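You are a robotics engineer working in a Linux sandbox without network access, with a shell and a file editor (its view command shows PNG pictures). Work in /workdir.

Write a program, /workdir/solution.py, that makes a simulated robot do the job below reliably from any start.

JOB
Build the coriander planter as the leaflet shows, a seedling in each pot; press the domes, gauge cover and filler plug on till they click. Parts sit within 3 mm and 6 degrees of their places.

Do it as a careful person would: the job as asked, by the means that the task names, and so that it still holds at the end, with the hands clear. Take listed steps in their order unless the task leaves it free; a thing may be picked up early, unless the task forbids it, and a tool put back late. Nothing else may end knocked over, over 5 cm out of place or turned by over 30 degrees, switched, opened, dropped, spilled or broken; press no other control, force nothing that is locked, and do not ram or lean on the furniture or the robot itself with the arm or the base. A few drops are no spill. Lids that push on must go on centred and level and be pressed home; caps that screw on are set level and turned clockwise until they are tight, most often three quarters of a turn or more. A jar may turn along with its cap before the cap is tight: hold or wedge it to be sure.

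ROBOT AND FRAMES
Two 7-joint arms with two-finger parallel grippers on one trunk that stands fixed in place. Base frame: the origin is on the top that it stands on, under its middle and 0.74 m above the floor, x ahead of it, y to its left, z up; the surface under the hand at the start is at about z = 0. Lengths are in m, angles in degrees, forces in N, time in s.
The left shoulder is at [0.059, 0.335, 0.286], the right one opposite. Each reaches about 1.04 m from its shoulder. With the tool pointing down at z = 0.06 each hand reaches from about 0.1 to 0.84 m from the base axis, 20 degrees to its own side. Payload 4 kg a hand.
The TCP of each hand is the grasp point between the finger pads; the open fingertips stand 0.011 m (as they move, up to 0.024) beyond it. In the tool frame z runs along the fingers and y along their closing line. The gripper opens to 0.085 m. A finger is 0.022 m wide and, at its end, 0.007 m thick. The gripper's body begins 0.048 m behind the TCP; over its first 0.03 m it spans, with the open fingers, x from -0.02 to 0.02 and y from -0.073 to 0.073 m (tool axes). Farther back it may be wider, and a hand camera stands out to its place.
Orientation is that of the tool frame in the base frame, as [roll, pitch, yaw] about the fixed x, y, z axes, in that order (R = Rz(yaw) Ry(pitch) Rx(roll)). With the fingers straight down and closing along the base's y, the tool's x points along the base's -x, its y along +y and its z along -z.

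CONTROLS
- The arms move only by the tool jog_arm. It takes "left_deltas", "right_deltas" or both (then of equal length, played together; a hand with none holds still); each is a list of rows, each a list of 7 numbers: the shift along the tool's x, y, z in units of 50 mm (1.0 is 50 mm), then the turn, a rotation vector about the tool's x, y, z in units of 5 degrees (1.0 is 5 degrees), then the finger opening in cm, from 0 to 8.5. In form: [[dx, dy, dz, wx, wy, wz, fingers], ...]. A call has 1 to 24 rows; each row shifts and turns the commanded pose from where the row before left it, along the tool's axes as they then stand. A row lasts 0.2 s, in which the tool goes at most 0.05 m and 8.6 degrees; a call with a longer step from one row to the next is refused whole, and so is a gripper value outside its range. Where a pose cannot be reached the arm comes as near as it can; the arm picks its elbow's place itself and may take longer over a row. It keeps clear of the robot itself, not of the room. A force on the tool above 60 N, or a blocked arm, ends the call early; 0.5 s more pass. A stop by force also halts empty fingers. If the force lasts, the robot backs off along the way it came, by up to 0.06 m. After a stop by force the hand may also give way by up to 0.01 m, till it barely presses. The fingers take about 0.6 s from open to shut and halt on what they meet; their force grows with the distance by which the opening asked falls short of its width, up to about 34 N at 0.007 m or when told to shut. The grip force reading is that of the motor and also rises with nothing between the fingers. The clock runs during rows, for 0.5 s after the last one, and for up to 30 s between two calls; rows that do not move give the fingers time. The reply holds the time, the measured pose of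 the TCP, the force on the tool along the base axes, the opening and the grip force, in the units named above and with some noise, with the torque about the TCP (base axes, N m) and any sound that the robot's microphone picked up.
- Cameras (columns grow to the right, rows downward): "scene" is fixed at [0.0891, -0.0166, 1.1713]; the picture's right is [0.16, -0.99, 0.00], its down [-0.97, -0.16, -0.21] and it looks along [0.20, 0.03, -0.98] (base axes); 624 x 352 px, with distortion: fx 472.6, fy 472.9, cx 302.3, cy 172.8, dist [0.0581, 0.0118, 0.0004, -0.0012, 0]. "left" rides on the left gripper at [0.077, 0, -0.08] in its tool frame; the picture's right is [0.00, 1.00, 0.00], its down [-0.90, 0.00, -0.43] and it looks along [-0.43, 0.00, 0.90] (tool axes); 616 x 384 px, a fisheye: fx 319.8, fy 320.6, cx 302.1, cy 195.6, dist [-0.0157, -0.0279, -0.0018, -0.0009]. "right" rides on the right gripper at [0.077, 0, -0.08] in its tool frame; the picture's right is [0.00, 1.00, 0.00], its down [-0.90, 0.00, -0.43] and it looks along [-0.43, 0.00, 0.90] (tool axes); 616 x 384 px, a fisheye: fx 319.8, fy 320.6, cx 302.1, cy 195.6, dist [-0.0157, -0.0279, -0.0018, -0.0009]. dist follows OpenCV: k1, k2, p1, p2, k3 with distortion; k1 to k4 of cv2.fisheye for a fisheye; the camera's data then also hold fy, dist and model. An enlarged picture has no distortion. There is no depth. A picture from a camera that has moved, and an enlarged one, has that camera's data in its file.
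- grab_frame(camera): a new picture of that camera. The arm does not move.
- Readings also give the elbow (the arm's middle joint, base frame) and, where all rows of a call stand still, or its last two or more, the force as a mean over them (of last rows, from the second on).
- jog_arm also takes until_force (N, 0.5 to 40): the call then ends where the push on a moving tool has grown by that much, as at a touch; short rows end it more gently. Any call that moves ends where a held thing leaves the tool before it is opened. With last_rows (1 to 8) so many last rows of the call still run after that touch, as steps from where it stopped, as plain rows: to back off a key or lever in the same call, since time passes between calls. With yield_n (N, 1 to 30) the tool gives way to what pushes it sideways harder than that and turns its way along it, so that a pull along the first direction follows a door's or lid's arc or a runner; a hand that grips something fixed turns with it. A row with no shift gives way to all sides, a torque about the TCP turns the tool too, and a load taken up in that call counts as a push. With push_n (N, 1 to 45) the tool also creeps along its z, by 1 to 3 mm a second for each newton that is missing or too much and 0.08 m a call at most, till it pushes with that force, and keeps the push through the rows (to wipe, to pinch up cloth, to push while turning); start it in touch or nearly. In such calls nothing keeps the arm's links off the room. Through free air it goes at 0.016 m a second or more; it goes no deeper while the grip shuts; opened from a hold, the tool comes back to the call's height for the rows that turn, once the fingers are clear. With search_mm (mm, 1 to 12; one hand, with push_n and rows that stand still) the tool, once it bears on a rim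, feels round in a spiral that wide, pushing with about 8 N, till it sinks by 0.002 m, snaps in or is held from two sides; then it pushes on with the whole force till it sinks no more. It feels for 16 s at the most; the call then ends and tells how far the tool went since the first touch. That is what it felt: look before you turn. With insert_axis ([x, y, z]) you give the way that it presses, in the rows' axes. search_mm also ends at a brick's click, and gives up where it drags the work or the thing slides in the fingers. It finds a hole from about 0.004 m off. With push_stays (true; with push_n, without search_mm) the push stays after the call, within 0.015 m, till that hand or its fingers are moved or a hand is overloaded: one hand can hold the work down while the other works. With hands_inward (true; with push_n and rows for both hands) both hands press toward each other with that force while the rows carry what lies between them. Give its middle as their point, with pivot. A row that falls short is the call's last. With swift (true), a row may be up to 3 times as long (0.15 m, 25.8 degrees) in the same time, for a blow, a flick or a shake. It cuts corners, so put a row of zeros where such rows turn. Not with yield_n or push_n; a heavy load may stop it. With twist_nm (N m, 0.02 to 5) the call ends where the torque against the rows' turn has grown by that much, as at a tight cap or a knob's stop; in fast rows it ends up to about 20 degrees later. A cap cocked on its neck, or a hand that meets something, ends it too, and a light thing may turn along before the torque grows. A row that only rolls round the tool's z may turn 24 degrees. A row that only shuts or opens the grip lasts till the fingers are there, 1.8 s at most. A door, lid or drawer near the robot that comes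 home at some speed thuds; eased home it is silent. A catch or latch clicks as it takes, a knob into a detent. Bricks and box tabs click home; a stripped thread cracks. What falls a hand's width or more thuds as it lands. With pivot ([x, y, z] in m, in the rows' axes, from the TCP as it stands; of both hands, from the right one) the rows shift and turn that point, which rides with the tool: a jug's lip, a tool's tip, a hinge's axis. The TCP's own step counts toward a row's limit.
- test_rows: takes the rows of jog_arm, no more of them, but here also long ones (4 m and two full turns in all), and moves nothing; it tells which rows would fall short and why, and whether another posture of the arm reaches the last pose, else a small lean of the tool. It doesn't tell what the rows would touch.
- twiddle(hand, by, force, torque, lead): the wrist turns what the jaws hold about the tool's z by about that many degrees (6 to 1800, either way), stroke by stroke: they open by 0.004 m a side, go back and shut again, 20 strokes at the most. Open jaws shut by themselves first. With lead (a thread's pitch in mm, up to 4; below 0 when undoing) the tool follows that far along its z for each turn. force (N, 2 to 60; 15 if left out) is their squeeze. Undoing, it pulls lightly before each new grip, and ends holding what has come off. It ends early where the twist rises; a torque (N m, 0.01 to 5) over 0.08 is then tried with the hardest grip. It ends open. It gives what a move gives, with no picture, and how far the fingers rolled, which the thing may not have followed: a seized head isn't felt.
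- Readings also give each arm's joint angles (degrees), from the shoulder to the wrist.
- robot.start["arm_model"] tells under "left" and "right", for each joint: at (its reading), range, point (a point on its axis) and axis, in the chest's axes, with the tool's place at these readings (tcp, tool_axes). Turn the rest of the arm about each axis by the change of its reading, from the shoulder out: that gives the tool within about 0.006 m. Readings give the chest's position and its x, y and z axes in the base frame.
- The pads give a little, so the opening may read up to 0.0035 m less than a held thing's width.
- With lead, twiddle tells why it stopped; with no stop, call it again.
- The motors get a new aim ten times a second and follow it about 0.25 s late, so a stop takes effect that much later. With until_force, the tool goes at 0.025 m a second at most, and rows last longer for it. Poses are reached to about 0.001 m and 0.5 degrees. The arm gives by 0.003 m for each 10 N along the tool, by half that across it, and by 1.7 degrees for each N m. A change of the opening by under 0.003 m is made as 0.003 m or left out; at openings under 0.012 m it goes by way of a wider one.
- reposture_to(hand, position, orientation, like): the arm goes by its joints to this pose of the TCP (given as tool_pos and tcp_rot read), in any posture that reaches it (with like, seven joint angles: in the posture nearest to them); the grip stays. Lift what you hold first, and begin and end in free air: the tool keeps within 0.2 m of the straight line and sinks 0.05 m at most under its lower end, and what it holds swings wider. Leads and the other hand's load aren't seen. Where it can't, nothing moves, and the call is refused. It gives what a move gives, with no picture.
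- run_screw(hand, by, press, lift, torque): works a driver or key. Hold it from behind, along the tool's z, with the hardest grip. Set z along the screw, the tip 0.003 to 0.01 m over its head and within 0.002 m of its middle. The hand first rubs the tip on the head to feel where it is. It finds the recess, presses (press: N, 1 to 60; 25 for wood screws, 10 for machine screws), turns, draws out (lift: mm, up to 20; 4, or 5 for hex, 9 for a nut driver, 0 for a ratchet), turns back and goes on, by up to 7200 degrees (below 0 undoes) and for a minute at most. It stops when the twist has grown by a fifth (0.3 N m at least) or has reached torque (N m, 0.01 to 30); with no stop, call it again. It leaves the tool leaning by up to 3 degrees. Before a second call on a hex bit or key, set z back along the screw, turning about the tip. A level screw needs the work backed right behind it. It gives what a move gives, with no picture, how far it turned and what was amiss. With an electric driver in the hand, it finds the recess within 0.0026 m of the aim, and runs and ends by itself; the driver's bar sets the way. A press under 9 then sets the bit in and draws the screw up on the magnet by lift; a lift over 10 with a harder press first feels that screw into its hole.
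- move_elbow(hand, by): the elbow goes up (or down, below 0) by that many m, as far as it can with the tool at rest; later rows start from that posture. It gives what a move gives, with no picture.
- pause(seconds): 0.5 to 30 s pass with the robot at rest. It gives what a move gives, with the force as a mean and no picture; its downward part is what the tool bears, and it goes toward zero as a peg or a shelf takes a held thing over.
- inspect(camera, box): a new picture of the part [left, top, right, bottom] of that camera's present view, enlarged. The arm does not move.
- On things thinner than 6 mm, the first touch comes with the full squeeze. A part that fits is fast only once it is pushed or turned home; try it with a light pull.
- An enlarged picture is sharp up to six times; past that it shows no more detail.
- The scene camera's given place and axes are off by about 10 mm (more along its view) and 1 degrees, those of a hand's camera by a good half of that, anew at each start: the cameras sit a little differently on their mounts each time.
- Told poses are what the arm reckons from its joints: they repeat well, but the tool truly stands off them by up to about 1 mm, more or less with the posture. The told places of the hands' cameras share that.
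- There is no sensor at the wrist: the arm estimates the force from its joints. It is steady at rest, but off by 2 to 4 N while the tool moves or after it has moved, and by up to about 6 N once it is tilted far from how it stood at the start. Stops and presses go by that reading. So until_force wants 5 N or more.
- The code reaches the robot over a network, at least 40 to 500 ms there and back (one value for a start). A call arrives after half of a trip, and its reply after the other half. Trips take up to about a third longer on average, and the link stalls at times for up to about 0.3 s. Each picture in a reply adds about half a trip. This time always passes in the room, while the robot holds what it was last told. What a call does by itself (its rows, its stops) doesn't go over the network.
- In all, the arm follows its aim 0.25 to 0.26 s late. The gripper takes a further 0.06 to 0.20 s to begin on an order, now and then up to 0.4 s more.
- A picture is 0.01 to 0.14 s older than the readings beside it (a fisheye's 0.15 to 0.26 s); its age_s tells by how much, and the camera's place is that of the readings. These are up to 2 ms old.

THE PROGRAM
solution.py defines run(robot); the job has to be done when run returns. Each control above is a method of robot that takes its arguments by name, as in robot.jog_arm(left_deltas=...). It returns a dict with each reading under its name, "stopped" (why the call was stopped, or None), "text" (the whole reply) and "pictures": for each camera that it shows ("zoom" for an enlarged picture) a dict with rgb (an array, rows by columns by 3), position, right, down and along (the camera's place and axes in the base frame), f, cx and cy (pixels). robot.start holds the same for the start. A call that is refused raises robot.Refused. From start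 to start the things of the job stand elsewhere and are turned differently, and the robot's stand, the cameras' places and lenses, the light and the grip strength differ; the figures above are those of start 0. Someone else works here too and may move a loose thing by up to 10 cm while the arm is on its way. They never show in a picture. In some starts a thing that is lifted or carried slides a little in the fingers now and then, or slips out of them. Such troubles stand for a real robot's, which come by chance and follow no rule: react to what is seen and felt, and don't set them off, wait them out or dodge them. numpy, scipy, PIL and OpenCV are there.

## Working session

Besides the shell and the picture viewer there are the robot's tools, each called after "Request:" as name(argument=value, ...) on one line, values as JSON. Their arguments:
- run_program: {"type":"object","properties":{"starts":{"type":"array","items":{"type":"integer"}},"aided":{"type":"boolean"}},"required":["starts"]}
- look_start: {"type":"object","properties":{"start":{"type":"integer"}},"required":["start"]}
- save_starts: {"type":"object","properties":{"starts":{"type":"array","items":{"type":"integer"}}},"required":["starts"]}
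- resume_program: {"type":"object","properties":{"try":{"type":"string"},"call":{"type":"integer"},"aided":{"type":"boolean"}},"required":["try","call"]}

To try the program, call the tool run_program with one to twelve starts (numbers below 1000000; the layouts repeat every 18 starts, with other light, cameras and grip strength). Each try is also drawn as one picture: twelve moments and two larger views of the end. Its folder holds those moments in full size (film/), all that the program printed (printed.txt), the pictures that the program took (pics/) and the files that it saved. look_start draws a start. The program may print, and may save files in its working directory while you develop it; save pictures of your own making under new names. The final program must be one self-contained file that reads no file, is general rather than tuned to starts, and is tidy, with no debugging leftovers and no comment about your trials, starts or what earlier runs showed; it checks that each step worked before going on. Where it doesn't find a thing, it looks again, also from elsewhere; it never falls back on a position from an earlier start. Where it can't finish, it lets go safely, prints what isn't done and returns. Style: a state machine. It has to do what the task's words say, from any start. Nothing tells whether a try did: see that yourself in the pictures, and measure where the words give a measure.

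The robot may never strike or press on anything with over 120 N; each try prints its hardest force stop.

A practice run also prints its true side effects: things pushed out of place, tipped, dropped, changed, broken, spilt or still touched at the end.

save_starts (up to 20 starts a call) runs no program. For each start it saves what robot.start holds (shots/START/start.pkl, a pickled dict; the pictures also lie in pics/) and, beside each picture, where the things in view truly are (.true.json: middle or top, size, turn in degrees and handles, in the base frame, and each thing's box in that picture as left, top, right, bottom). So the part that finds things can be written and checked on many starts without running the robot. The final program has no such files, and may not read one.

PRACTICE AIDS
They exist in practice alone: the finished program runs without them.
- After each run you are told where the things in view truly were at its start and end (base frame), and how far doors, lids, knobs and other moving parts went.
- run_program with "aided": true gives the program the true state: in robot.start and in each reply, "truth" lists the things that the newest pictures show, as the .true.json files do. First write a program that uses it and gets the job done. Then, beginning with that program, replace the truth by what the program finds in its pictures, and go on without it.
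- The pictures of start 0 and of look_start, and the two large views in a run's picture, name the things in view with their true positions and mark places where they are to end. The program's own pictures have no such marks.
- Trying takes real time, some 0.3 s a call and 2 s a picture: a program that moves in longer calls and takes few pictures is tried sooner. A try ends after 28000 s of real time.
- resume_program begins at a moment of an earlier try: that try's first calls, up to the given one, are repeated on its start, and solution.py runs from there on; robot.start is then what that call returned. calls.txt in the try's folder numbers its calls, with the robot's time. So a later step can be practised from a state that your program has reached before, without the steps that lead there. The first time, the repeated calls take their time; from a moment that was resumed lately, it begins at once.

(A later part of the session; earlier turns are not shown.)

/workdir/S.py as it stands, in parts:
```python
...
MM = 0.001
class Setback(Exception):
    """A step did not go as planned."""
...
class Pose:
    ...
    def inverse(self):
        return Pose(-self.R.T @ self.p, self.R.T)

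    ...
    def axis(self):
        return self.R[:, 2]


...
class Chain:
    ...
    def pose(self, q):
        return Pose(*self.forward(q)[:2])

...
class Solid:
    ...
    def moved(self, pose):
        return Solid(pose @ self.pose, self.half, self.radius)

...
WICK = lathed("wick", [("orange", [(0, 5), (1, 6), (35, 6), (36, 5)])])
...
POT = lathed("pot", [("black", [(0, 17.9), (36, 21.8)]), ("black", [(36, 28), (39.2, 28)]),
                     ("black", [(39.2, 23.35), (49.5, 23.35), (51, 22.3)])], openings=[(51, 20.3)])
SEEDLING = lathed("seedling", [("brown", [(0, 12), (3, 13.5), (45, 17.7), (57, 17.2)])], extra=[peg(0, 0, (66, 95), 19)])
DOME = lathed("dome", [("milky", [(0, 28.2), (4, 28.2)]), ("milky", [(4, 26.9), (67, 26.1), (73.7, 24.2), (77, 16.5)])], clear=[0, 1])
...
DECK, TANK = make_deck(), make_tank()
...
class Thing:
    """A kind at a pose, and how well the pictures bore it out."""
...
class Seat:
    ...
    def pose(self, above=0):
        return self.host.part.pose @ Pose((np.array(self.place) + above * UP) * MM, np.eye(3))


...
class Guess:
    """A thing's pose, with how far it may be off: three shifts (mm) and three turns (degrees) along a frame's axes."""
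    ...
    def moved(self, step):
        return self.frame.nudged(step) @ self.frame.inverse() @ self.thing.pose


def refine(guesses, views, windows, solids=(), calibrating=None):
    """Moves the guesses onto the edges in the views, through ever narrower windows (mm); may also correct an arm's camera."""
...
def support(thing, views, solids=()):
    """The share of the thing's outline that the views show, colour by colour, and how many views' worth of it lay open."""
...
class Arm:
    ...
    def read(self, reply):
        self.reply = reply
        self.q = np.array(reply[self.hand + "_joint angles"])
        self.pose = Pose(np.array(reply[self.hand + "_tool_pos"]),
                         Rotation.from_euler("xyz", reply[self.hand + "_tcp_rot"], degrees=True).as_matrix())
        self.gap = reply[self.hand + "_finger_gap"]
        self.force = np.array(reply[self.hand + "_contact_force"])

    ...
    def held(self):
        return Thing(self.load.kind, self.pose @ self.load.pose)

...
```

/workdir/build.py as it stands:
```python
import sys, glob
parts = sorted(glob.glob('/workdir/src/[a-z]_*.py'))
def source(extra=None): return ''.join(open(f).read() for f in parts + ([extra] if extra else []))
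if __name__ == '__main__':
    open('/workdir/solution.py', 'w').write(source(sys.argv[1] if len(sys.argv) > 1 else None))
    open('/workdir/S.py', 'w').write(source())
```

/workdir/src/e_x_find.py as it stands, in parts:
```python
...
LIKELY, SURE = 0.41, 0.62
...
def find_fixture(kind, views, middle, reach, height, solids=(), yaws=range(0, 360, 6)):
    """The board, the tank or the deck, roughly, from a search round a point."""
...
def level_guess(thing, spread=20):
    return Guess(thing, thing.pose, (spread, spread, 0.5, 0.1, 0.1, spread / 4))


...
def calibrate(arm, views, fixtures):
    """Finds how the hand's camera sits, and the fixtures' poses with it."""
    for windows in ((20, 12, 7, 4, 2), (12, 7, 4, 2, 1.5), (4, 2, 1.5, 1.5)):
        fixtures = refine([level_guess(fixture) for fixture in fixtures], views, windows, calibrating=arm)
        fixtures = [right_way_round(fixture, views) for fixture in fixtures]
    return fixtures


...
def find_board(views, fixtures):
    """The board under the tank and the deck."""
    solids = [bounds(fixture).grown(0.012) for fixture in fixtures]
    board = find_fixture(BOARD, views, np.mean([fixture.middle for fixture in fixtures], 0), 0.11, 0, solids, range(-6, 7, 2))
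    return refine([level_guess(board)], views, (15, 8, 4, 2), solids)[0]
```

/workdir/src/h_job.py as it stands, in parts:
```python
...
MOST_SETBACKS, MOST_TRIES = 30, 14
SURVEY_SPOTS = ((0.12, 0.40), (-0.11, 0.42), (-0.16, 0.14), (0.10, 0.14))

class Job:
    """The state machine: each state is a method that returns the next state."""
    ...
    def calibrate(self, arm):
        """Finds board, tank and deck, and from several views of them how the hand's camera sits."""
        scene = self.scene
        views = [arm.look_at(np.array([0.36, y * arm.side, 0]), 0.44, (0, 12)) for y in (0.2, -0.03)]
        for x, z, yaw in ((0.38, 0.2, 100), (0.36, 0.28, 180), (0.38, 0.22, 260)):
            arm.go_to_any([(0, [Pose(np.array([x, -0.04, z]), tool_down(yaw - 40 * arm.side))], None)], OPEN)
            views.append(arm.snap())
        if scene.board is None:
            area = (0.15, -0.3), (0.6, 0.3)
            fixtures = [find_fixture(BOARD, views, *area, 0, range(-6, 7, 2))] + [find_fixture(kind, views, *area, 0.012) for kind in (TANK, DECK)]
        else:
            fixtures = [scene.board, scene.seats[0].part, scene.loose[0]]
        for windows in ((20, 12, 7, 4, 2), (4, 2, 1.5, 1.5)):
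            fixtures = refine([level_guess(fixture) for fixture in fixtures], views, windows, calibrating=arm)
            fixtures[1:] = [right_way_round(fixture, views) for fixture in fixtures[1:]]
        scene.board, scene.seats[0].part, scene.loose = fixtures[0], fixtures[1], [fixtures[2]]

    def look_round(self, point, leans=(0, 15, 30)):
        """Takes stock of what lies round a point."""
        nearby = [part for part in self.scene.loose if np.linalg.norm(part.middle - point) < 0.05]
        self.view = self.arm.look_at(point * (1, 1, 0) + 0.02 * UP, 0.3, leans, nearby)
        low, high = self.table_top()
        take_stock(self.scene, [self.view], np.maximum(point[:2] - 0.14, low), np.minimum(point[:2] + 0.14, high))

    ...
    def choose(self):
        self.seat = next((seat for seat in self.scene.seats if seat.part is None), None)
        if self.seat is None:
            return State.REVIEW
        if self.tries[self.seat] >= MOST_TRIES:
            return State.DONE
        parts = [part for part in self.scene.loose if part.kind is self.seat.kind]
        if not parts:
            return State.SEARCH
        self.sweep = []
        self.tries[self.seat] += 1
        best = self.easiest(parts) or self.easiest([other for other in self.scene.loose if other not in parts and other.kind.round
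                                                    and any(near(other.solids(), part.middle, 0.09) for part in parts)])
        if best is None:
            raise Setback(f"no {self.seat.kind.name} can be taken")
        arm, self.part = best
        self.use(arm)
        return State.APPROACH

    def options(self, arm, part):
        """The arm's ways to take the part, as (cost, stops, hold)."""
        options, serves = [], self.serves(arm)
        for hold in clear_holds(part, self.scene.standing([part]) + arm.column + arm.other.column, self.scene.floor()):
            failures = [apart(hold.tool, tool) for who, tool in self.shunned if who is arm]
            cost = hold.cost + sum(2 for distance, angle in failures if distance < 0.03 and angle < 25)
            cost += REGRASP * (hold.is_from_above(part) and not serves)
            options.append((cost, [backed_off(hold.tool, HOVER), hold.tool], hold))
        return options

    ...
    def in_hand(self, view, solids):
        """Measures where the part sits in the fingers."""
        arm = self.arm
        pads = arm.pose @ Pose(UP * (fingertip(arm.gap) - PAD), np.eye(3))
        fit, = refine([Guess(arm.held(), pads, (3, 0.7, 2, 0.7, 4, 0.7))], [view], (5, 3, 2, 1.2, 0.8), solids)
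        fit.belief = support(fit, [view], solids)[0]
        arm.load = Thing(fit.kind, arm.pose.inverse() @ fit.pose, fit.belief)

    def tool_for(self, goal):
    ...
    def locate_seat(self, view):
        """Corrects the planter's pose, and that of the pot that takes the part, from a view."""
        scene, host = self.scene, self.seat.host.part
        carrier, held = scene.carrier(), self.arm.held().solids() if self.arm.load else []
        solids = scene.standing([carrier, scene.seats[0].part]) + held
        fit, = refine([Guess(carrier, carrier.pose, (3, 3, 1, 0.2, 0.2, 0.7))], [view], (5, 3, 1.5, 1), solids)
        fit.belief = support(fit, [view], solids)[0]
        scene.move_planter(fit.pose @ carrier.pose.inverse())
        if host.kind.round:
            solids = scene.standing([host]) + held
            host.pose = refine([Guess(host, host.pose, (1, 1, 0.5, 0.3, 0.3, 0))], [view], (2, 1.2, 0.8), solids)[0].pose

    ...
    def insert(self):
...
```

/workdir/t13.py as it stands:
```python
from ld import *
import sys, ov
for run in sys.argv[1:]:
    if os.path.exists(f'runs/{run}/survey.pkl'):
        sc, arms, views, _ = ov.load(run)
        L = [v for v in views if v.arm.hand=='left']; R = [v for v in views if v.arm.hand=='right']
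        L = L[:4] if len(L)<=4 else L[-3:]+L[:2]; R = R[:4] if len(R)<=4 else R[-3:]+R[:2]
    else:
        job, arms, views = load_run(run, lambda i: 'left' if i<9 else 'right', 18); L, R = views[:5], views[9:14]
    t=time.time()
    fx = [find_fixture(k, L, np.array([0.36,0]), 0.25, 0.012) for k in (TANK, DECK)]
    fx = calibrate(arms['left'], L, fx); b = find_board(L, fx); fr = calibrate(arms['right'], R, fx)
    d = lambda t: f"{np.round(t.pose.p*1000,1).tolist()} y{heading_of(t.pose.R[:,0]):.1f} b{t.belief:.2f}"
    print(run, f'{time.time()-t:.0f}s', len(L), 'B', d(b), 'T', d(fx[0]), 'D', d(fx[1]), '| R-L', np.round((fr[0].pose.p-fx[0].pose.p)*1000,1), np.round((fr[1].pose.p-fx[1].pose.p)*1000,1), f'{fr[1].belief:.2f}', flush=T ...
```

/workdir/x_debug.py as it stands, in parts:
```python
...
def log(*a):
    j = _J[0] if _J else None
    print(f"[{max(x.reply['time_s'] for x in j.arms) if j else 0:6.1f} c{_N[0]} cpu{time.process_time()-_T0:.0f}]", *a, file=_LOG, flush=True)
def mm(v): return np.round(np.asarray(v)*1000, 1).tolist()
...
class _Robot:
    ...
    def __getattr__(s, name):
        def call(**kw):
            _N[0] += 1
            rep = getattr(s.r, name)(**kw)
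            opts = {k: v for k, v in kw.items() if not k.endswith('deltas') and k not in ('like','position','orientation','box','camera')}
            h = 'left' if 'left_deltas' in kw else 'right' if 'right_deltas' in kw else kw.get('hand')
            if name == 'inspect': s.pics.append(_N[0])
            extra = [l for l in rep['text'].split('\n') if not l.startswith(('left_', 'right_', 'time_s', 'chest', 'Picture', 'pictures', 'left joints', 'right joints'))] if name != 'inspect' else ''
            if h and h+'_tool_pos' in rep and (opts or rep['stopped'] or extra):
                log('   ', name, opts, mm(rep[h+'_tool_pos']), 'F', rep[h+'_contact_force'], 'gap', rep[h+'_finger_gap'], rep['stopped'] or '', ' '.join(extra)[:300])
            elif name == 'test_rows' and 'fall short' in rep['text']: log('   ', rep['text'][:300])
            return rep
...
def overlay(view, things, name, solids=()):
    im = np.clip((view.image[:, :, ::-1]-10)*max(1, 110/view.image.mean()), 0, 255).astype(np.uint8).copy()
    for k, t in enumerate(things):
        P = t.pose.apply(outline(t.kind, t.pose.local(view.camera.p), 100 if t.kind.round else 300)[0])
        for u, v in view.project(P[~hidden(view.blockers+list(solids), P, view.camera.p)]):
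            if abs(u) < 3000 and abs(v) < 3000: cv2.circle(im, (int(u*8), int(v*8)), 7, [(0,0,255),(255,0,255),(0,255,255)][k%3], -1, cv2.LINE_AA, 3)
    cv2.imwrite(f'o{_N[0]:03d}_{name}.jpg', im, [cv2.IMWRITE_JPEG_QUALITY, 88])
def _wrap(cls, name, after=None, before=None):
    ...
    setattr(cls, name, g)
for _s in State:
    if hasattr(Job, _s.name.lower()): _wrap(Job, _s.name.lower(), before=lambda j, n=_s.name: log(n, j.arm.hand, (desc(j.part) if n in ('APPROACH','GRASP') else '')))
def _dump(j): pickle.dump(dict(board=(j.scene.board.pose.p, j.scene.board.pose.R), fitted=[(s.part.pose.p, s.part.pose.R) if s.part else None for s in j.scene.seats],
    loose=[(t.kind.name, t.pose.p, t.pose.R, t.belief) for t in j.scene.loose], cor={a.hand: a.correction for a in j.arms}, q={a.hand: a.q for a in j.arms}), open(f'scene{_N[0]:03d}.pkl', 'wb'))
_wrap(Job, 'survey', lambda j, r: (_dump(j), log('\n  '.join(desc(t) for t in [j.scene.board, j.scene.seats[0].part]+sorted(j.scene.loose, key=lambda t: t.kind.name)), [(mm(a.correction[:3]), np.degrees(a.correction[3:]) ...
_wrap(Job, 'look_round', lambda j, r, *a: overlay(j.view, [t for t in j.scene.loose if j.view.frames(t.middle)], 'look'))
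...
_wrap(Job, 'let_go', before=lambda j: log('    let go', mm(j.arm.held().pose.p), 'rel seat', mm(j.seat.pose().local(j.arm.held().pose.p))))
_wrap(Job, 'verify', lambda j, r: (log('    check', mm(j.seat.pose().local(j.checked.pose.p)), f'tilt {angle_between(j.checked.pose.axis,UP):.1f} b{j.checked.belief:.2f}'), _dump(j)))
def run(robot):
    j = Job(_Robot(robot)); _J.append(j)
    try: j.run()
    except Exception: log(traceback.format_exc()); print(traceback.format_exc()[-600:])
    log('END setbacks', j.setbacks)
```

View /tmp/m.png

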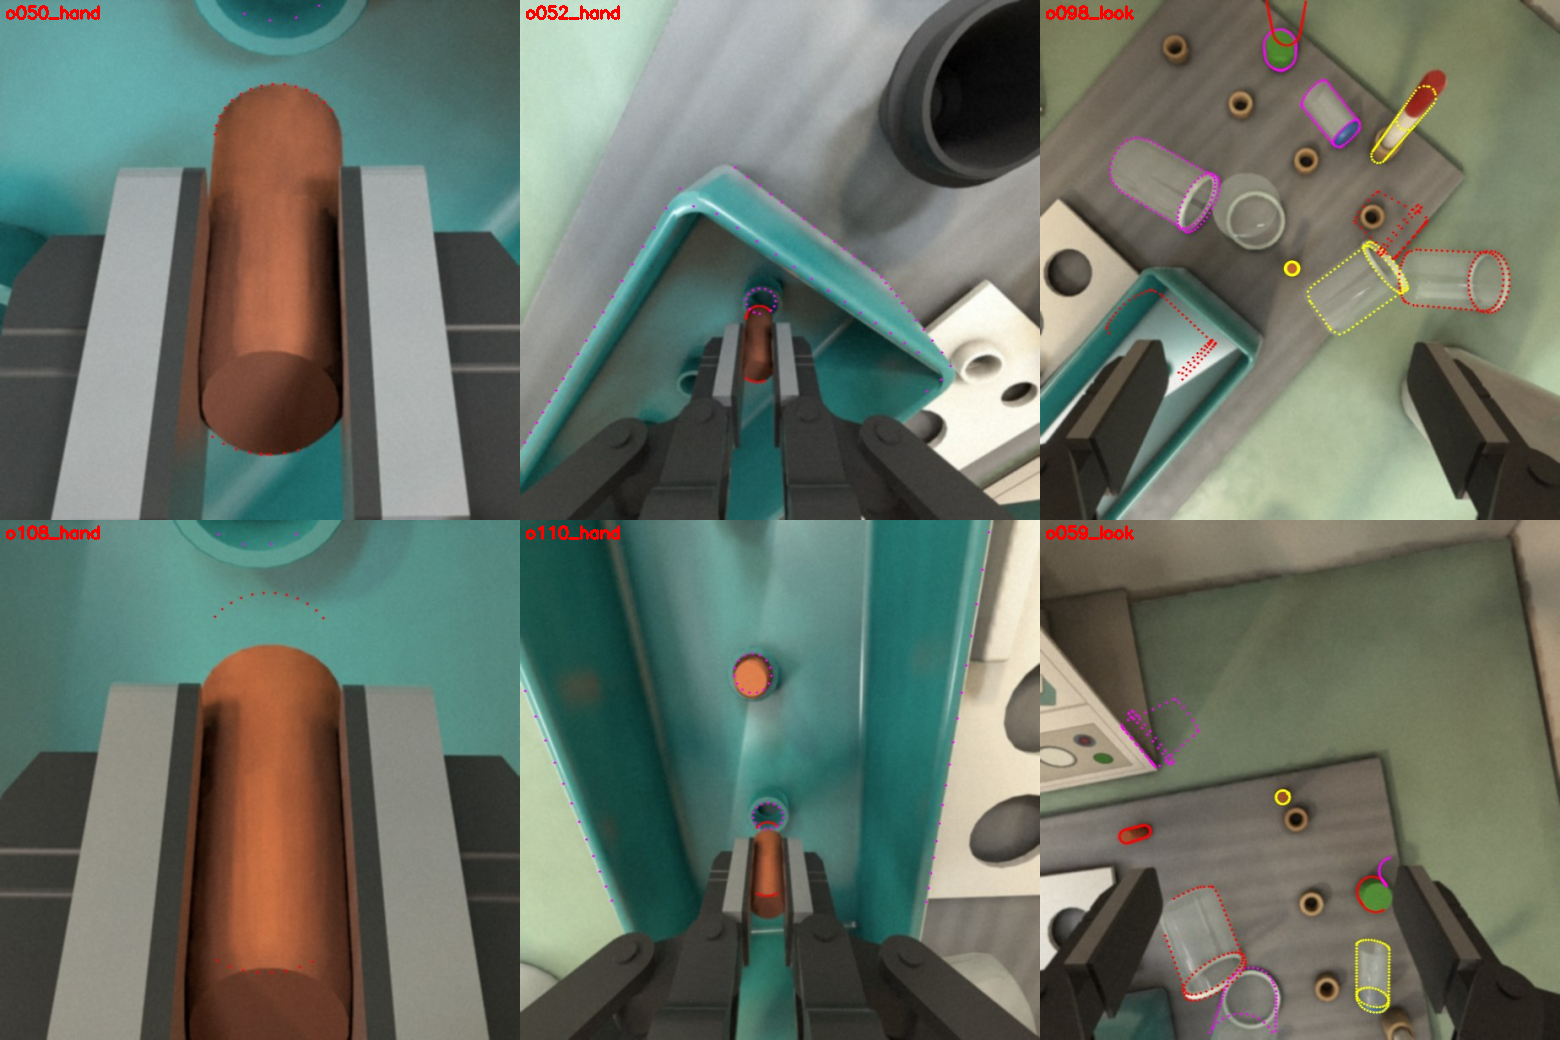

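```bash
cd /workdir && python3 - <<'E'
p='src/h_job.py'; s=open(p).read()
a=s.index('        if scene.board is None:\n            area'); b=s.index('    def look_round')
s=s[:a]+'''        if scene.board is None:
            tank, deck = calibrate(arm, views, [find_fixture(kind, views, np.array([0.36, 0]), 0.25, 0.012) for kind in (TANK, DECK)])
            if min(tank.belief, deck.belief - 0.3) < 0.3:
                raise Setback("the tank and the deck are not seen clearly")
            scene.board, scene.seats[0].part, scene.loose = find_board(views, [tank, deck]), tank, [deck]
        else:
            calibrate(arm, views, [scene.seats[0].part, scene.loose[0]])

'''+s[b:]
s=s.replace('''        self.seat = next((seat for seat in self.scene.seats if seat.part is None), None)
''','''        self.seat = self.next_seat()
''')
s=s.replace('''    def options(self, arm, part):''','''    def next_seat(self):
        return next((seat for seat in self.scene.seats if seat.part is None), None)

    def options(self, arm, part):''')
s=s.replace('''        fit, = refine([Guess(arm.held(), pads, (3, 0.7, 2, 0.7, 4, 0.7))], [view], (5, 3, 2, 1.2, 0.8), solids)
        fit.belief = support(fit, [view], solids)[0]
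        arm.load = Thing(fit.kind, arm.pose.inverse() @ fit.pose, fit.belief)
''','''        guess, fits = Guess(arm.held(), pads, (3, 0.7, 2, 0.7, 4, 0.7)), []
        for x, z, pitch in SLIPS:
            slipped = Thing(arm.load.kind, guess.moved([x * MM, 0, z * MM, 0, np.radians(pitch), 0]))
            fits += refine([Guess(slipped, pads, guess.spread)], [view], (5, 3, 2, 1.2, 0.8), solids)
            fits[-1].belief = support(fits[-1], [view], solids)[0]
            if fits[0].belief > SURE:
                break
        fit = max(fits, key=lambda fit: fit.belief + 0.12 * (fit is fits[0]))
        arm.load = Thing(fit.kind, arm.pose.inverse() @ fit.pose, fit.belief)
''')
s=s.replace('''SURVEY_SPOTS =''','''SLIPS = [(0, 0, 0)] + [(0, z, pitch) for z in (0, 7, -7) for pitch in (0, 12, -12) if z or pitch] + [(7, 0, 0), (-7, 0, 0)]
SURVEY_SPOTS =''')
s=s.replace("(3, 3, 1, 0.2, 0.2, 0.7))], [view], (5, 3, 1.5, 1), solids)","(3, 3, 0.3, 0.1, 0.1, 0.7))], [view], (5, 3, 1.5, 1), solids)")
open(p,'w').write(s)
p='src/e_x_find.py'; s=open(p).read()
s=s.replace("(spread, spread, 0.5, 0.1, 0.1, spread / 4)","(spread, spread, 0.05, 0.03, 0.03, spread / 4)")
open(p,'w').write(s)

p='x_debug.py'; s=open(p).read()
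s=s.replace("            if h and h+'_tool_pos' in rep and (opts or rep['stopped'] or extra):\n                log('   ', name, opts, mm(rep[h+'_tool_pos']), 'F', rep[h+'_contact_force'], 'gap', rep[h+'_finger_gap'], rep['stopped'] or '', ' '.join(extra)[:300])",
"""            extra = [l.replace('the force on the tool changed by as much as was asked', 'touch').split('; the commanded pose')[0] for l in extra]
            if h and h+'_tool_pos' in rep and (opts or rep['stopped'] or extra or np.linalg.norm(rep[h+'_contact_force']) > 7):
                log('   ', name, opts, mm(rep[h+'_tool_pos']), 'F', rep[h+'_contact_force'], 'gap', rep[h+'_finger_gap'], ' | '.join(extra)[:400], [k for k in rep if not k.startswith(('left', 'right', 'time', 'chest', 'text', 'stopped', 'pictures'))] or '')""")
s=s.replace("def run(robot):\n    j = Job","""_META = []
def _snap(a, v, *x):
    _META.append(dict(call=_N[0], hand=a.hand, pose=(a.pose.p, a.pose.R), gap=a.gap, q={b.hand: b.q for b in (a, a.other)}, cor=a.correction.copy(), state=_STATE[0],
        load=a.load and (a.load.kind.name, a.load.pose.p, a.load.pose.R), scene=a.scene.board and _scene(_J[0]), seat=_J[0].seat and a.scene.seats.index(_J[0].seat)))
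    pickle.dump(_META, open('views.pkl', 'wb')); _LAST[:] = [v]
_wrap(Arm, 'snap', _snap)
ONLY = {}
#SHORT
def run(robot):
    j = Job""")
s=s.replace("for _s in State:\n    if hasattr(Job, _s.name.lower()): _wrap(Job, _s.name.lower(), before=lambda j, n=_s.name: log(","_STATE = ['']; _LAST = []\nfor _s in State:\n    if hasattr(Job, _s.name.lower()): _wrap(Job, _s.name.lower(), before=lambda j, n=_s.name: _STATE.__setitem__(0, n) or log(")
a=s.index('def _dump(j)'); b=s.index("_wrap(Job, 'survey'")
s=s[:a]+'''def _scene(j): return dict(board=(j.scene.board.pose.p, j.scene.board.pose.R), fitted=[(s.part.pose.p, s.part.pose.R) if s.part else None for s in j.scene.seats],
    loose=[(t.kind.name, t.pose.p, t.pose.R, t.belief) for t in j.scene.loose], cor={a.hand: a.correction for a in j.arms}, q={a.hand: a.q for a in j.arms})
def _dump(j): pickle.dump(_scene(j), open(f'scene{_N[0]:03d}.pkl', 'wb'))
'''+s[b:]
s=s.replace("b{j.checked.belief:.2f}'), _dump(j)))","b{j.checked.belief:.2f}'), overlay(_LAST[0], [j.checked], 'check')))")
s=s.replace("ONLY = {}\n#SHORT\n","""#SHORT
ONLY = {WICK: 1, POT: 2, SEEDLING: 2, DOME: 2}
def _next_seat(j):
    seats = j.scene.seats
    return next((s for i, s in enumerate(seats) if s.part is None and sum(o.kind is s.kind for o in seats[:i]) < ONLY.get(s.kind, 9)), None)
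Job.next_seat = _next_seat
_easiest = Job.easiest
def _hardest(j, parts):
    hard = [p for p in parts if p.kind.round and p.kind is j.seat.kind and p.pose.axis[2] < 0.8 and p.belief > SURE]
    return (j.tries[j.seat] == 1 and _easiest(j, hard)) or _easiest(j, parts)
Job.easiest = _hardest
MOST_SETBACKS, MOST_TRIES = 8, 6
#END
""")
open(p,'w').write(s)
E
python3 build.py x_debug.py && export OMP_NUM_THREADS=1 OPENBLAS_NUM_THREADS=1 && timeout 100 python3 t13.py 011_start18 011_start21 011_start25 && cd /tmp && timeout 20 python3 -c "
import sys; sys.path.insert(0,'/workdir'); import solution; print('ok')"
```

```text
011_start18 7s 5 B [357.4, 14.5, 0.0] y-0.0 b0.00 T [289.6, 15.7, 12.0] y-89.9 b0.55 D [438.4, 48.5, 12.0] y97.7 b0.92 | R-L [ 0.5 -0.5  0. ] [ 0.5 -0.4 -0. ] 0.93
011_start21 6s 5 B [362.9, 18.6, -0.0] y0.0 b0.00 T [291.3, 15.5, 12.0] y-89.8 b0.51 D [455.8, 15.6, 12.0] y-89.9 b0.95 | R-L [-0.7  0.3  0. ] [-0.6  0.3  0. ] 0.93
011_start25 7s 5 B [357.7, -86.2, 0.0] y0.2 b0.00 T [290.0, -84.7, 12.0] y-89.7 b0.54 D [423.7, -55.3, 12.0] y87.4 b0.93 | R-L [ 0.6  0.7 -0. ] [0.6 0.3 0. ] 0.93
ok
```

Request:
run_program(starts=[18,19,21,22,24,25])

```text
start 18: the program ran to its end; ended at 288 s after 135 calls; force stops 0; side effects: none; picture: runs/012_start18/film.png
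truly, at the start (base frame, m): planter deck middle [0.439, 0.048, 0.028], turned 98.0 degrees; clay wick middle [0.226, -0.239, 0.03], turned 12.0 degrees; plant pot middle [0.194, 0.265, 0.038], turned -1.0 degrees; coriander seedling middle [0.378, 0.454, 0.047], turned -69.0 degrees; clay wick middle [0.329, -0.269, 0.03], turned 135.0 degrees; plant pot middle [0.309, 0.496, 0.023], turned 143.0 degrees; coriander seedling middle [0.322, 0.309, 0.059], turned -42.0 degrees; clay wick middle [0.371, -0.239, 0.03], turned -15.0 degrees; plant pot middle [0.478, 0.295, 0.038], turned -30.0 degrees; coriander seedling middle [0.21, 0.356, 0.059], turned -150.0 degrees; clay wick middle [0.425, -0.226, 0.03], turned 179.0 degrees; plant pot middle [0.471, 0.493, 0.023], turned -179.0 degrees; coriander seedling middle [0.386, 0.341, 0.059], turned 99.0 degrees; gauge float middle [0.27, -0.37, 0.067], turned -90.0 degrees; plant dome middle [0.212, -0.425, 0.033], turned 35.0 degrees; plant dome middle [0.197, -0.299, 0.038], turned -167.0 degrees
truly, at the end (base frame, m): planter deck middle [0.439, 0.048, 0.028], turned 98.0 degrees; clay wick middle [0.226, -0.239, 0.03], turned 12.0 degrees; plant pot middle [0.194, 0.265, 0.038], turned -1.0 degrees; coriander seedling middle [0.378, 0.454, 0.047], turned -69.0 degrees; clay wick middle [0.329, -0.269, 0.03], turned 135.0 degrees; plant pot middle [0.309, 0.496, 0.023], turned 143.0 degrees; coriander seedling middle [0.322, 0.309, 0.059], turned -42.0 degrees; clay wick middle [0.591, -0.295, 0.018], turned -44.0 degrees; plant pot middle [0.478, 0.295, 0.038], turned -30.0 degrees; coriander seedling middle [0.21, 0.356, 0.059], turned -150.0 degrees; clay wick middle [0.425, -0.226, 0.03], turned 179.0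 degrees; plant pot middle [0.471, 0.493, 0.023], turned -179.0 degrees; coriander seedling middle [0.386, 0.341, 0.059], turned 99.0 degrees; gauge float middle [0.27, -0.37, 0.067], turned -90.0 degrees; plant dome middle [0.212, -0.425, 0.033], turned 35.0 degrees; plant dome middle [0.197, -0.299, 0.038], turned -167.0 degrees
carry: the right arm finds no clear way
carry: the right arm finds no clear way
carry: the right arm finds no clear way
carry: the right arm finds no clear way
carry: the right arm finds no clear way
carry: the right arm finds no clear way
Not fitted: wick, wick, wick, wick, deck, float, filler plug, gauge cover, pot, pot, pot, pot, seedling, seedling, seedling, seedling, dome, dome, dome, dome

start 19: the program ran to its end; ended at 208 s after 111 calls; force stops 0; side effects: none; picture: runs/012_start19/film.png
truly, at the start (base frame, m): planter deck middle [0.418, 0.062, 0.028], turned -89.0 degrees; clay wick middle [0.179, -0.342, 0.018], turned 144.0 degrees; plant pot middle [0.144, 0.215, 0.023], turned -89.0 degrees; coriander seedling middle [0.238, 0.306, 0.059], turned -148.0 degrees; clay wick middle [0.226, -0.38, 0.03], turned 32.0 degrees; plant pot middle [0.496, 0.396, 0.038], turned 92.0 degrees; coriander seedling middle [0.286, 0.507, 0.018], turned 12.0 degrees; clay wick middle [0.308, -0.333, 0.03], turned 159.0 degrees; plant pot middle [0.17, 0.328, 0.026], turned 177.0 degrees; coriander seedling middle [0.518, 0.307, 0.059], turned -39.0 degrees; clay wick middle [0.372, -0.291, 0.03], turned 0.0 degrees; plant pot middle [0.439, 0.3, 0.038], turned -32.0 degrees; coriander seedling middle [0.366, 0.419, 0.059], turned 4.0 degrees; gauge float middle [0.27, -0.37, 0.067], turned -90.0 degrees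; plant dome middle [0.216, -0.212, 0.038], turned -141.0 degrees; plant dome middle [0.313, -0.244, 0.038], turned -105.0 degrees
truly, at the end (base frame, m): planter deck middle [0.29, 0.016, 0.09], turned -90.0 degrees; clay wick middle [0.179, -0.342, 0.018], turned 144.0 degrees; plant pot middle [0.144, 0.215, 0.023], turned -89.0 degrees; coriander seedling middle [0.238, 0.306, 0.059], turned -148.0 degrees; clay wick middle [0.226, -0.38, 0.03], turned 32.0 degrees; plant pot middle [0.496, 0.396, 0.038], turned 92.0 degrees; coriander seedling middle [0.286, 0.507, 0.018], turned 12.0 degrees; clay wick middle [0.308, -0.333, 0.03], turned 159.0 degrees; plant pot middle [0.17, 0.328, 0.026], turned 177.0 degrees; coriander seedling middle [0.518, 0.307, 0.059], turned -39.0 degrees; clay wick middle [0.29, 0.142, 0.036], turned 31.0 degrees; plant pot middle [0.439, 0.3, 0.038], turned -32.0 degrees; coriander seedling middle [0.366, 0.419, 0.059], turned 4.0 degrees; gauge float middle [0.313, -0.12, 0.073], turned -16.0 degrees; plant dome middle [0.216, -0.212, 0.038], turned -141.0 degrees; plant dome middle [0.313, -0.244, 0.038], turned -105.0 degrees
choose: no filler plug can be taken
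choose: no filler plug can be taken
choose: no filler plug can be taken
choose: no filler plug can be taken
choose: no filler plug can be taken
Not fitted: wick, wick, wick, filler plug, gauge cover, pot, pot, pot, pot, seedling, seedling, seedling, seedling, dome, dome, dome, dome

start 21: the program ran to its end; ended at 331 s after 132 calls; force stops 0; side effects: none; picture: runs/012_start21/film.png
truly, at the start (base frame, m): planter deck middle [0.455, 0.015, 0.028], turned -90.0 degrees; clay wick middle [0.385, -0.181, 0.03], turned 104.0 degrees; plant pot middle [0.312, 0.488, 0.023], turned 23.0 degrees; coriander seedling middle [0.175, 0.18, 0.047], turned -77.0 degrees; clay wick middle [0.173, -0.361, 0.018], turned 36.0 degrees; plant pot middle [0.278, 0.298, 0.038], turned 47.0 degrees; coriander seedling middle [0.459, 0.371, 0.059], turned -90.0 degrees; clay wick middle [0.356, -0.421, 0.018], turned -128.0 degrees; plant pot middle [0.391, 0.303, 0.038], turned -108.0 degrees; coriander seedling middle [0.129, 0.26, 0.018], turned -92.0 degrees; clay wick middle [0.377, -0.115, 0.03], turned 45.0 degrees; plant pot middle [0.484, 0.275, 0.038], turned -90.0 degrees; coriander seedling middle [0.592, 0.398, 0.018], turned -92.0 degrees; gauge float middle [0.27, -0.37, 0.067], turned -90.0 degrees; plant dome middle [0.447, -0.341, 0.038], turned 106.0 degrees; plant dome middle [0.174, -0.025, 0.035], turned 76.0 degrees
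truly, at the end (base frame, m): planter deck middle [0.29, 0.015, 0.09], turned -90.0 degrees; clay wick middle [0.385, -0.181, 0.03], turned 104.0 degrees; plant pot middle [0.312, 0.488, 0.023], turned 23.0 degrees; coriander seedling middle [0.175, 0.18, 0.047], turned -77.0 degrees; clay wick middle [0.25, -0.212, 0.03], turned -31.0 degrees; plant pot middle [0.278, 0.298, 0.038], turned 47.0 degrees; coriander seedling middle [0.459, 0.371, 0.059], turned -90.0 degrees; clay wick middle [0.29, 0.141, 0.036], turned -158.0 degrees; plant pot middle [0.391, 0.303, 0.038], turned -108.0 degrees; coriander seedling middle [0.129, 0.26, 0.018], turned -92.0 degrees; clay wick middle [0.377, -0.115, 0.03], turned 45.0 degrees; plant pot middle [0.484, 0.275, 0.038], turned -90.0 degrees; coriander seedling middle [0.592, 0.398, 0.018], turned -92.0 degrees; gauge float middle [0.314, -0.121, 0.073], turned -44.0 degrees; plant dome middle [0.447, -0.341, 0.038], turned 106.0 degrees; plant dome middle [0.174, -0.025, 0.035], turned 76.0 degrees
reset: the left arm stopped on its way (it fell short)
approach: the left arm finds no clear way
approach: the left arm finds no clear way
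approach: the left arm stopped on its way (it fell short)
Not fitted: wick, wick, wick, filler plug, gauge cover, pot, pot, pot, pot, seedling, seedling, seedling, seedling, dome, dome, dome, dome

start 22: the program ran to its end; ended at 227 s after 110 calls; force stops 0; side effects: none; picture: runs/012_start22/film.png
truly, at the start (base frame, m): planter deck middle [0.455, -0.085, 0.028], turned -90.0 degrees; clay wick middle [0.305, -0.441, 0.03], turned 28.0 degrees; plant pot middle [0.422, 0.297, 0.038], turned 111.0 degrees; coriander seedling middle [0.339, 0.165, 0.059], turned 173.0 degrees; clay wick middle [0.203, -0.257, 0.03], turned 8.0 degrees; plant pot middle [0.146, 0.369, 0.023], turned -179.0 degrees; coriander seedling middle [0.125, 0.023, 0.018], turned 95.0 degrees; clay wick middle [0.377, -0.134, 0.03], turned 166.0 degrees; plant pot middle [0.331, 0.322, 0.038], turned -56.0 degrees; coriander seedling middle [0.504, 0.351, 0.047], turned -10.0 degrees; clay wick middle [0.295, -0.277, 0.03], turned 30.0 degrees; plant pot middle [0.406, 0.184, 0.038], turned -2.0 degrees; coriander seedling middle [0.512, 0.217, 0.059], turned -146.0 degrees; gauge float middle [0.27, -0.47, 0.067], turned -90.0 degrees; plant dome middle [0.188, -0.459, 0.038], turned 80.0 degrees; plant dome middle [0.318, -0.335, 0.051], turned -90.0 degrees
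truly, at the end (base frame, m): planter deck middle [0.29, -0.084, 0.09], turned -90.0 degrees; clay wick middle [0.305, -0.441, 0.03], turned 28.0 degrees; plant pot middle [0.422, 0.297, 0.038], turned 111.0 degrees; coriander seedling middle [0.339, 0.165, 0.059], turned 173.0 degrees; clay wick middle [0.203, -0.257, 0.03], turned 8.0 degrees; plant pot middle [0.146, 0.369, 0.023], turned -179.0 degrees; coriander seedling middle [0.125, 0.023, 0.018], turned 95.0 degrees; clay wick middle [0.289, 0.041, 0.036], turned -133.0 degrees; plant pot middle [0.331, 0.322, 0.038], turned -56.0 degrees; coriander seedling middle [0.504, 0.351, 0.047], turned -10.0 degrees; clay wick middle [0.295, -0.277, 0.03], turned 30.0 degrees; plant pot middle [0.406, 0.184, 0.038], turned -2.0 degrees; coriander seedling middle [0.512, 0.217, 0.059], turned -146.0 degrees; gauge float middle [0.313, -0.219, 0.073], turned -50.0 degrees; plant dome middle [0.188, -0.459, 0.038], turned 80.0 degrees; plant dome middle [0.318, -0.335, 0.051], turned -90.0 degrees
Not fitted: wick, wick, wick, filler plug, gauge cover, pot, pot, pot, pot, seedling, seedling, seedling, seedling, dome, dome, dome, dome

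start 24: the program ran to its end; ended at 270 s after 124 calls; force stops 0; side effects: none; picture: runs/012_start24/film.png
truly, at the start (base frame, m): planter deck middle [0.455, -0.085, 0.028], turned -90.0 degrees; clay wick middle [0.171, -0.438, 0.018], turned -39.0 degrees; plant pot middle [0.27, 0.169, 0.038], turned -66.0 degrees; coriander seedling middle [0.142, 0.26, 0.018], turned -54.0 degrees; clay wick middle [0.549, -0.319, 0.018], turned 83.0 degrees; plant pot middle [0.476, 0.263, 0.038], turned -92.0 degrees; coriander seedling middle [0.449, 0.405, 0.018], turned -7.0 degrees; clay wick middle [0.221, -0.467, 0.03], turned 90.0 degrees; plant pot middle [0.156, -0.076, 0.023], turned -47.0 degrees; coriander seedling middle [0.261, 0.397, 0.018], turned -2.0 degrees; clay wick middle [0.233, -0.279, 0.03], turned -50.0 degrees; plant pot middle [0.486, 0.154, 0.038], turned -90.0 degrees; coriander seedling middle [0.387, 0.351, 0.047], turned -154.0 degrees; gauge float middle [0.27, -0.47, 0.067], turned -90.0 degrees; plant dome middle [0.096, -0.14, 0.026], turned 14.0 degrees; plant dome middle [0.305, -0.297, 0.038], turned -5.0 degrees
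truly, at the end (base frame, m): planter deck middle [0.29, -0.084, 0.09], turned -90.0 degrees; clay wick middle [0.171, -0.438, 0.018], turned -39.0 degrees; plant pot middle [0.27, 0.169, 0.038], turned -66.0 degrees; coriander seedling middle [0.142, 0.259, 0.018], turned -62.0 degrees; clay wick middle [0.289, 0.041, 0.036], turned 143.0 degrees; plant pot middle [0.476, 0.263, 0.038], turned -92.0 degrees; coriander seedling middle [0.449, 0.405, 0.018], turned -7.0 degrees; clay wick middle [0.221, -0.467, 0.03], turned 90.0 degrees; plant pot middle [0.156, -0.076, 0.023], turned -47.0 degrees; coriander seedling middle [0.261, 0.397, 0.018], turned -2.0 degrees; clay wick middle [0.233, -0.279, 0.03], turned -50.0 degrees; plant pot middle [0.486, 0.154, 0.038], turned -90.0 degrees; coriander seedling middle [0.387, 0.351, 0.047], turned -154.0 degrees; gauge float middle [0.315, -0.22, 0.073], turned -30.0 degrees; plant dome middle [0.096, -0.14, 0.026], turned 14.0 degrees; plant dome middle [0.305, -0.297, 0.038], turned -5.0 degrees
choose: no filler plug can be taken
choose: no filler plug can be taken
choose: no filler plug can be taken
Not fitted: wick, wick, wick, filler plug, gauge cover, pot, pot, pot, pot, seedling, seedling, seedling, seedling, dome, dome, dome, dome

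start 25: the program ran to its end; ended at 240 s after 120 calls; force stops 0; side effects: none; picture: runs/012_start25/film.png
truly, at the start (base frame, m): planter deck middle [0.424, -0.056, 0.028], turned 87.0 degrees; clay wick middle [0.261, -0.323, 0.03], turned 64.0 degrees; plant pot middle [0.226, 0.23, 0.038], turned -150.0 degrees; coriander seedling middle [0.354, 0.321, 0.059], turned 3.0 degrees; clay wick middle [0.509, -0.402, 0.03], turned 17.0 degrees; plant pot middle [0.293, 0.153, 0.038], turned -2.0 degrees; coriander seedling middle [0.46, 0.324, 0.059], turned -172.0 degrees; clay wick middle [0.303, -0.52, 0.018], turned 56.0 degrees; plant pot middle [0.289, 0.33, 0.038], turned 3.0 degrees; coriander seedling middle [0.405, 0.166, 0.059], turned -87.0 degrees; clay wick middle [0.499, -0.26, 0.03], turned 39.0 degrees; plant pot middle [0.418, 0.24, 0.038], turned -10.0 degrees; coriander seedling middle [0.515, 0.24, 0.059], turned 89.0 degrees; gauge float middle [0.27, -0.47, 0.067], turned -90.0 degrees; plant dome middle [0.145, -0.409, 0.026], turned 130.0 degrees; plant dome middle [0.318, -0.335, 0.051], turned -90.0 degrees
truly, at the end (base frame, m): planter deck middle [0.424, -0.053, 0.028], turned 87.0 degrees; clay wick middle [0.261, -0.323, 0.03], turned 64.0 degrees; plant pot middle [0.226, 0.23, 0.038], turned -150.0 degrees; coriander seedling middle [0.354, 0.321, 0.059], turned 3.0 degrees; clay wick middle [0.509, -0.402, 0.03], turned 17.0 degrees; plant pot middle [0.293, 0.153, 0.038], turned -2.0 degrees; coriander seedling middle [0.46, 0.324, 0.059], turned -172.0 degrees; clay wick middle [0.303, -0.52, 0.018], turned 56.0 degrees; plant pot middle [0.289, 0.33, 0.038], turned 3.0 degrees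; coriander seedling middle [0.405, 0.166, 0.059], turned -87.0 degrees; clay wick middle [0.289, 0.041, 0.036], turned 144.0 degrees; plant pot middle [0.418, 0.24, 0.038], turned -10.0 degrees; coriander seedling middle [0.515, 0.24, 0.059], turned 89.0 degrees; gauge float middle [0.27, -0.47, 0.067], turned -90.0 degrees; plant dome middle [0.145, -0.409, 0.026], turned 130.0 degrees; plant dome middle [0.318, -0.335, 0.051], turned -90.0 degrees
grasp: the fingers missed the deck
grasp: the fingers missed the deck
grasp: the fingers missed the deck
grasp: the fingers missed the deck
grasp: the fingers missed the deck
grasp: the fingers missed the deck
Not fitted: wick, wick, wick, deck, float, filler plug, gauge cover, pot, pot, pot, pot, seedling, seedling, seedling, seedling, dome, dome, dome, dome
```

```bash
cd /workdir && cat > lg.sh <<'E'
#!/bin/bash
# lg.sh run from to
awk -v a=${2:-0} -v b=${3:-9999} '{ if (match($0,/ c[0-9]+ cpu/)) c=substr($0,RSTART+2,RLENGTH-6)+0; if (c>=a && c<=b) print }' runs/$1/log.txt | sed -E 's/^\[ *[0-9.]+ (c[0-9]+) cpu[0-9]+\]/\1/; s/jog_arm //; s/\(right hand\)|\(left hand\)//; s/  +/ /g' | cut -c1-${W:-200}
E
chmod +x lg.sh; ./lg.sh 012_start19 38 200
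```

```text
c38 board@[358, 18, 6] ax[0.0, 0.0, 1.0] b0.00
 tank@[289, 15, 45] ax[-0.0, 0.0, 1.0] b0.64
 deck@[417, 63, 28] ax[-0.0, -0.0, 1.0] b0.90
 dome@[312, -243, 37] ax[-0.97, 0.26, 0.0] b0.88
 dome@[401, -233, 50] ax[0.0, -0.0, 1.0] b0.85
 dome@[499, -236, 38] ax[-0.98, -0.2, -0.06] b0.76
 dome@[216, -210, 37] ax[-0.63, 0.78, -0.02] b0.74
 filler plug@[477, -421, 12] ax[0.0, 0.0, 1.0] b0.71
 float@[270, -368, 67] ax[0.0, 0.0, 1.0] b0.76
 gauge cover@[423, -169, 26] ax[0.96, -0.26, 0.0] b0.84
 pot@[170, 326, 25] ax[0.0, 0.0, 1.0] b0.71
 pot@[436, 301, 37] ax[-0.0, -0.0, 1.0] b0.66
 pot@[493, 397, 37] ax[0.0, -0.0, 1.0] b0.55
 pot@[140, 218, 24] ax[0.48, -0.86, 0.2] b0.45
 seedling@[363, 419, 40] ax[0.0, 0.0, 1.0] b0.75
 seedling@[516, 309, 40] ax[0.0, 0.0, 1.0] b0.73
 seedling@[287, 487, 14] ax[-0.08, 1.0, 0.05] b0.72
 seedling@[236, 305, 41] ax[0.0, -0.0, 1.0] b0.59
 wick@[372, -289, 30] ax[0.0, -0.0, 1.0] b0.88
 wick@[178, -341, 18] ax[0.0, -0.0, 1.0] b0.84
 wick@[307, -331, 30] ax[-0.0, -0.0, 1.0] b0.79
 wick@[226, -378, 30] ax[-0.0, -0.0, 1.0] b0.71 [([0.7, 1.2, -3.8], [-0.33, 0.3, 0.05]), ([-2.0, 1.8, -5.3], [0.13, -0.62, -0.02])]
c38 CHOOSE right 
c38 APPROACH right wick@[372, -289, 30] ax[0.0, -0.0, 1.0] b0.88
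c40 GRASP right wick@[373, -290, 30] ax[0.0, 0.0, 1.0] b0.49
c45 {'until_force': 9} [372.8, -290.1, 56.1] F [1.1, 0.1, 0.2] gap 0.0224 
c47 held wick@[373, -290, 30] ax[0.0, 0.0, 1.0] b0.49 gap 12.0 w 12.0 open 22.0 cost 0.9 tilt 0 slant 0 foot [0.0, 0.0, 45.5] ax [-0. -0. -1.]
c47 CARRY right 
c49 seat [290.1, 142.1, 16.0] yaw -90.07
c50 in hand foot [-0.7, 0.7, 45.5] ax [ 0.016 -0.004 -1. ] b0.84
c51 INSERT right 
c52 seat [290.0, 142.4, 16.0] yaw -90.06
c52 in hand foot [-0.5, 1.1, 45.7] ax [ 0.027 -0.006 -1. ] b0.85
c54 {'until_force': 6} [290.1, 141.2, 63.6] F [1.1, 0.0, 0.4] gap 0.012 stopped in row 12 : touch 
c54 let go [290.2, 142.5, 17.9] rel seat [-0.1, 0.2, 1.8]
c56 VERIFY right 
c57 check [0.0, -0.5, -0.7] tilt 0.3 b0.64
c57 CHOOSE right 
c57 APPROACH right deck@[417, 63, 28] ax[-0.0, -0.0, 1.0] b0.90
c59 GRASP right deck@[417, 64, 28] ax[-0.0, -0.0, 1.0] b0.90
c64 {'until_force': 9} [462.2, 64.5, 50.6] F [0.9, 0.1, -0.3] gap 0.0265 
c66 held deck@[417, 64, 28] ax[0.0, 0.0, 1.0] b0.90 gap 9.9 w 10.0 open 26.0 cost 0.0 tilt 0 slant 0 foot [0.0, -45.0, 38.5] ax [ 0. 0. -1.]
c66 CARRY right 
c68 seat [289.9, 16.4, 72.0] yaw -90.06
c69 in hand foot [-0.4, -44.6, 38.4] ax [ 0.004 0.001 -1. ] b0.78
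c70 INSERT right 
c71 seat [289.9, 16.4, 72.0] yaw -90.06
c71 in hand foot [-0.2, -44.3, 38.1] ax [ 0.003 0.001 -1. ] b0.71
c73 {'until_force': 6} [334.6, 16.8, 112.1] F [1.2, -0.5, 0.5] gap 0.0099 stopped in row 10 : touch 
c73 let go [290.4, 16.3, 73.9] rel seat [0.0, 0.5, 1.8]
c75 VERIFY right 
c76 check [0.0, 0.2, 1.2] tilt 0.9 b0.72
c76 CHOOSE right 
c76 APPROACH right float@[270, -368, 67] ax[0.0, 0.0, 1.0] b0.76
c78 GRASP right float@[270, -369, 67] ax[-0.0, 0.0, 1.0] b0.77
c83 {'until_force': 9} [271.1, -368.1, 118.5] F [0.9, 1.4, 1.1] gap 0.0312 
c85 held float@[271, -368, 67] ax[0.0, 0.0, 1.0] b0.77 gap 14.8 w 15.0 open 31.0 cost 0.0 tilt 1 slant 0 foot [0.0, -0.0, 106.5] ax [ 0. 0. -1.]
c85 CARRY right 
c87 seat [314.2, -119.1, 16.1] yaw -89.95
c88 in hand foot [-0.4, 0.4, 106.5] ax [ 0.004 0.003 -1. ] b0.75
c89 INSERT right 
c90 seat [313.8, -119.0, 16.1] yaw -89.80
c90 in hand foot [-0.6, 0.2, 106.4] ax [ 0.011 0.009 -1. ] b0.70
c92 {'until_force': 6} [315.2, -120.2, 167.6] F [0.6, 1.0, 1.2] gap 0.0148 
c93 {'until_force': 6} [314.6, -119.7, 131.7] F [1.0, 1.5, 0.9] gap 0.0148 
c94 {'until_force': 6} [314.1, -120.5, 124.7] F [0.7, 1.1, 1.1] gap 0.0148 stopped in row 8 : touch 
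c94 let go [312.9, -119.9, 18.3] rel seat [1.0, -0.9, 2.2]
c96 VERIFY right 
c97 check [0.2, -0.0, -0.2] tilt 0.4 b0.56
c97 CHOOSE right 
c97 APPROACH right filler plug@[479, -421, 12] ax[0.0, -0.0, 1.0] b0.82
c100 GRASP right filler plug@[478, -421, 12] ax[0.0, 0.0, -1.0] b0.74
c100 CHOOSE right 
c100 SETBACK choose no filler plug can be taken
c100 RECOVER right 
c102 CHOOSE right 
c102 SETBACK choose no filler plug can be taken
c102 RECOVER right 
c104 CHOOSE right 
c104 SETBACK choose no filler plug can be taken
c104 RECOVER right 
c106 CHOOSE right 
c106 SETBACK choose no filler plug can be taken
c106 RECOVER right 
c108 CHOOSE right 
c108 SETBACK choose no filler plug can be taken
c108 RECOVER right 
c110 CHOOSE right 
c111 END setbacks 5
```

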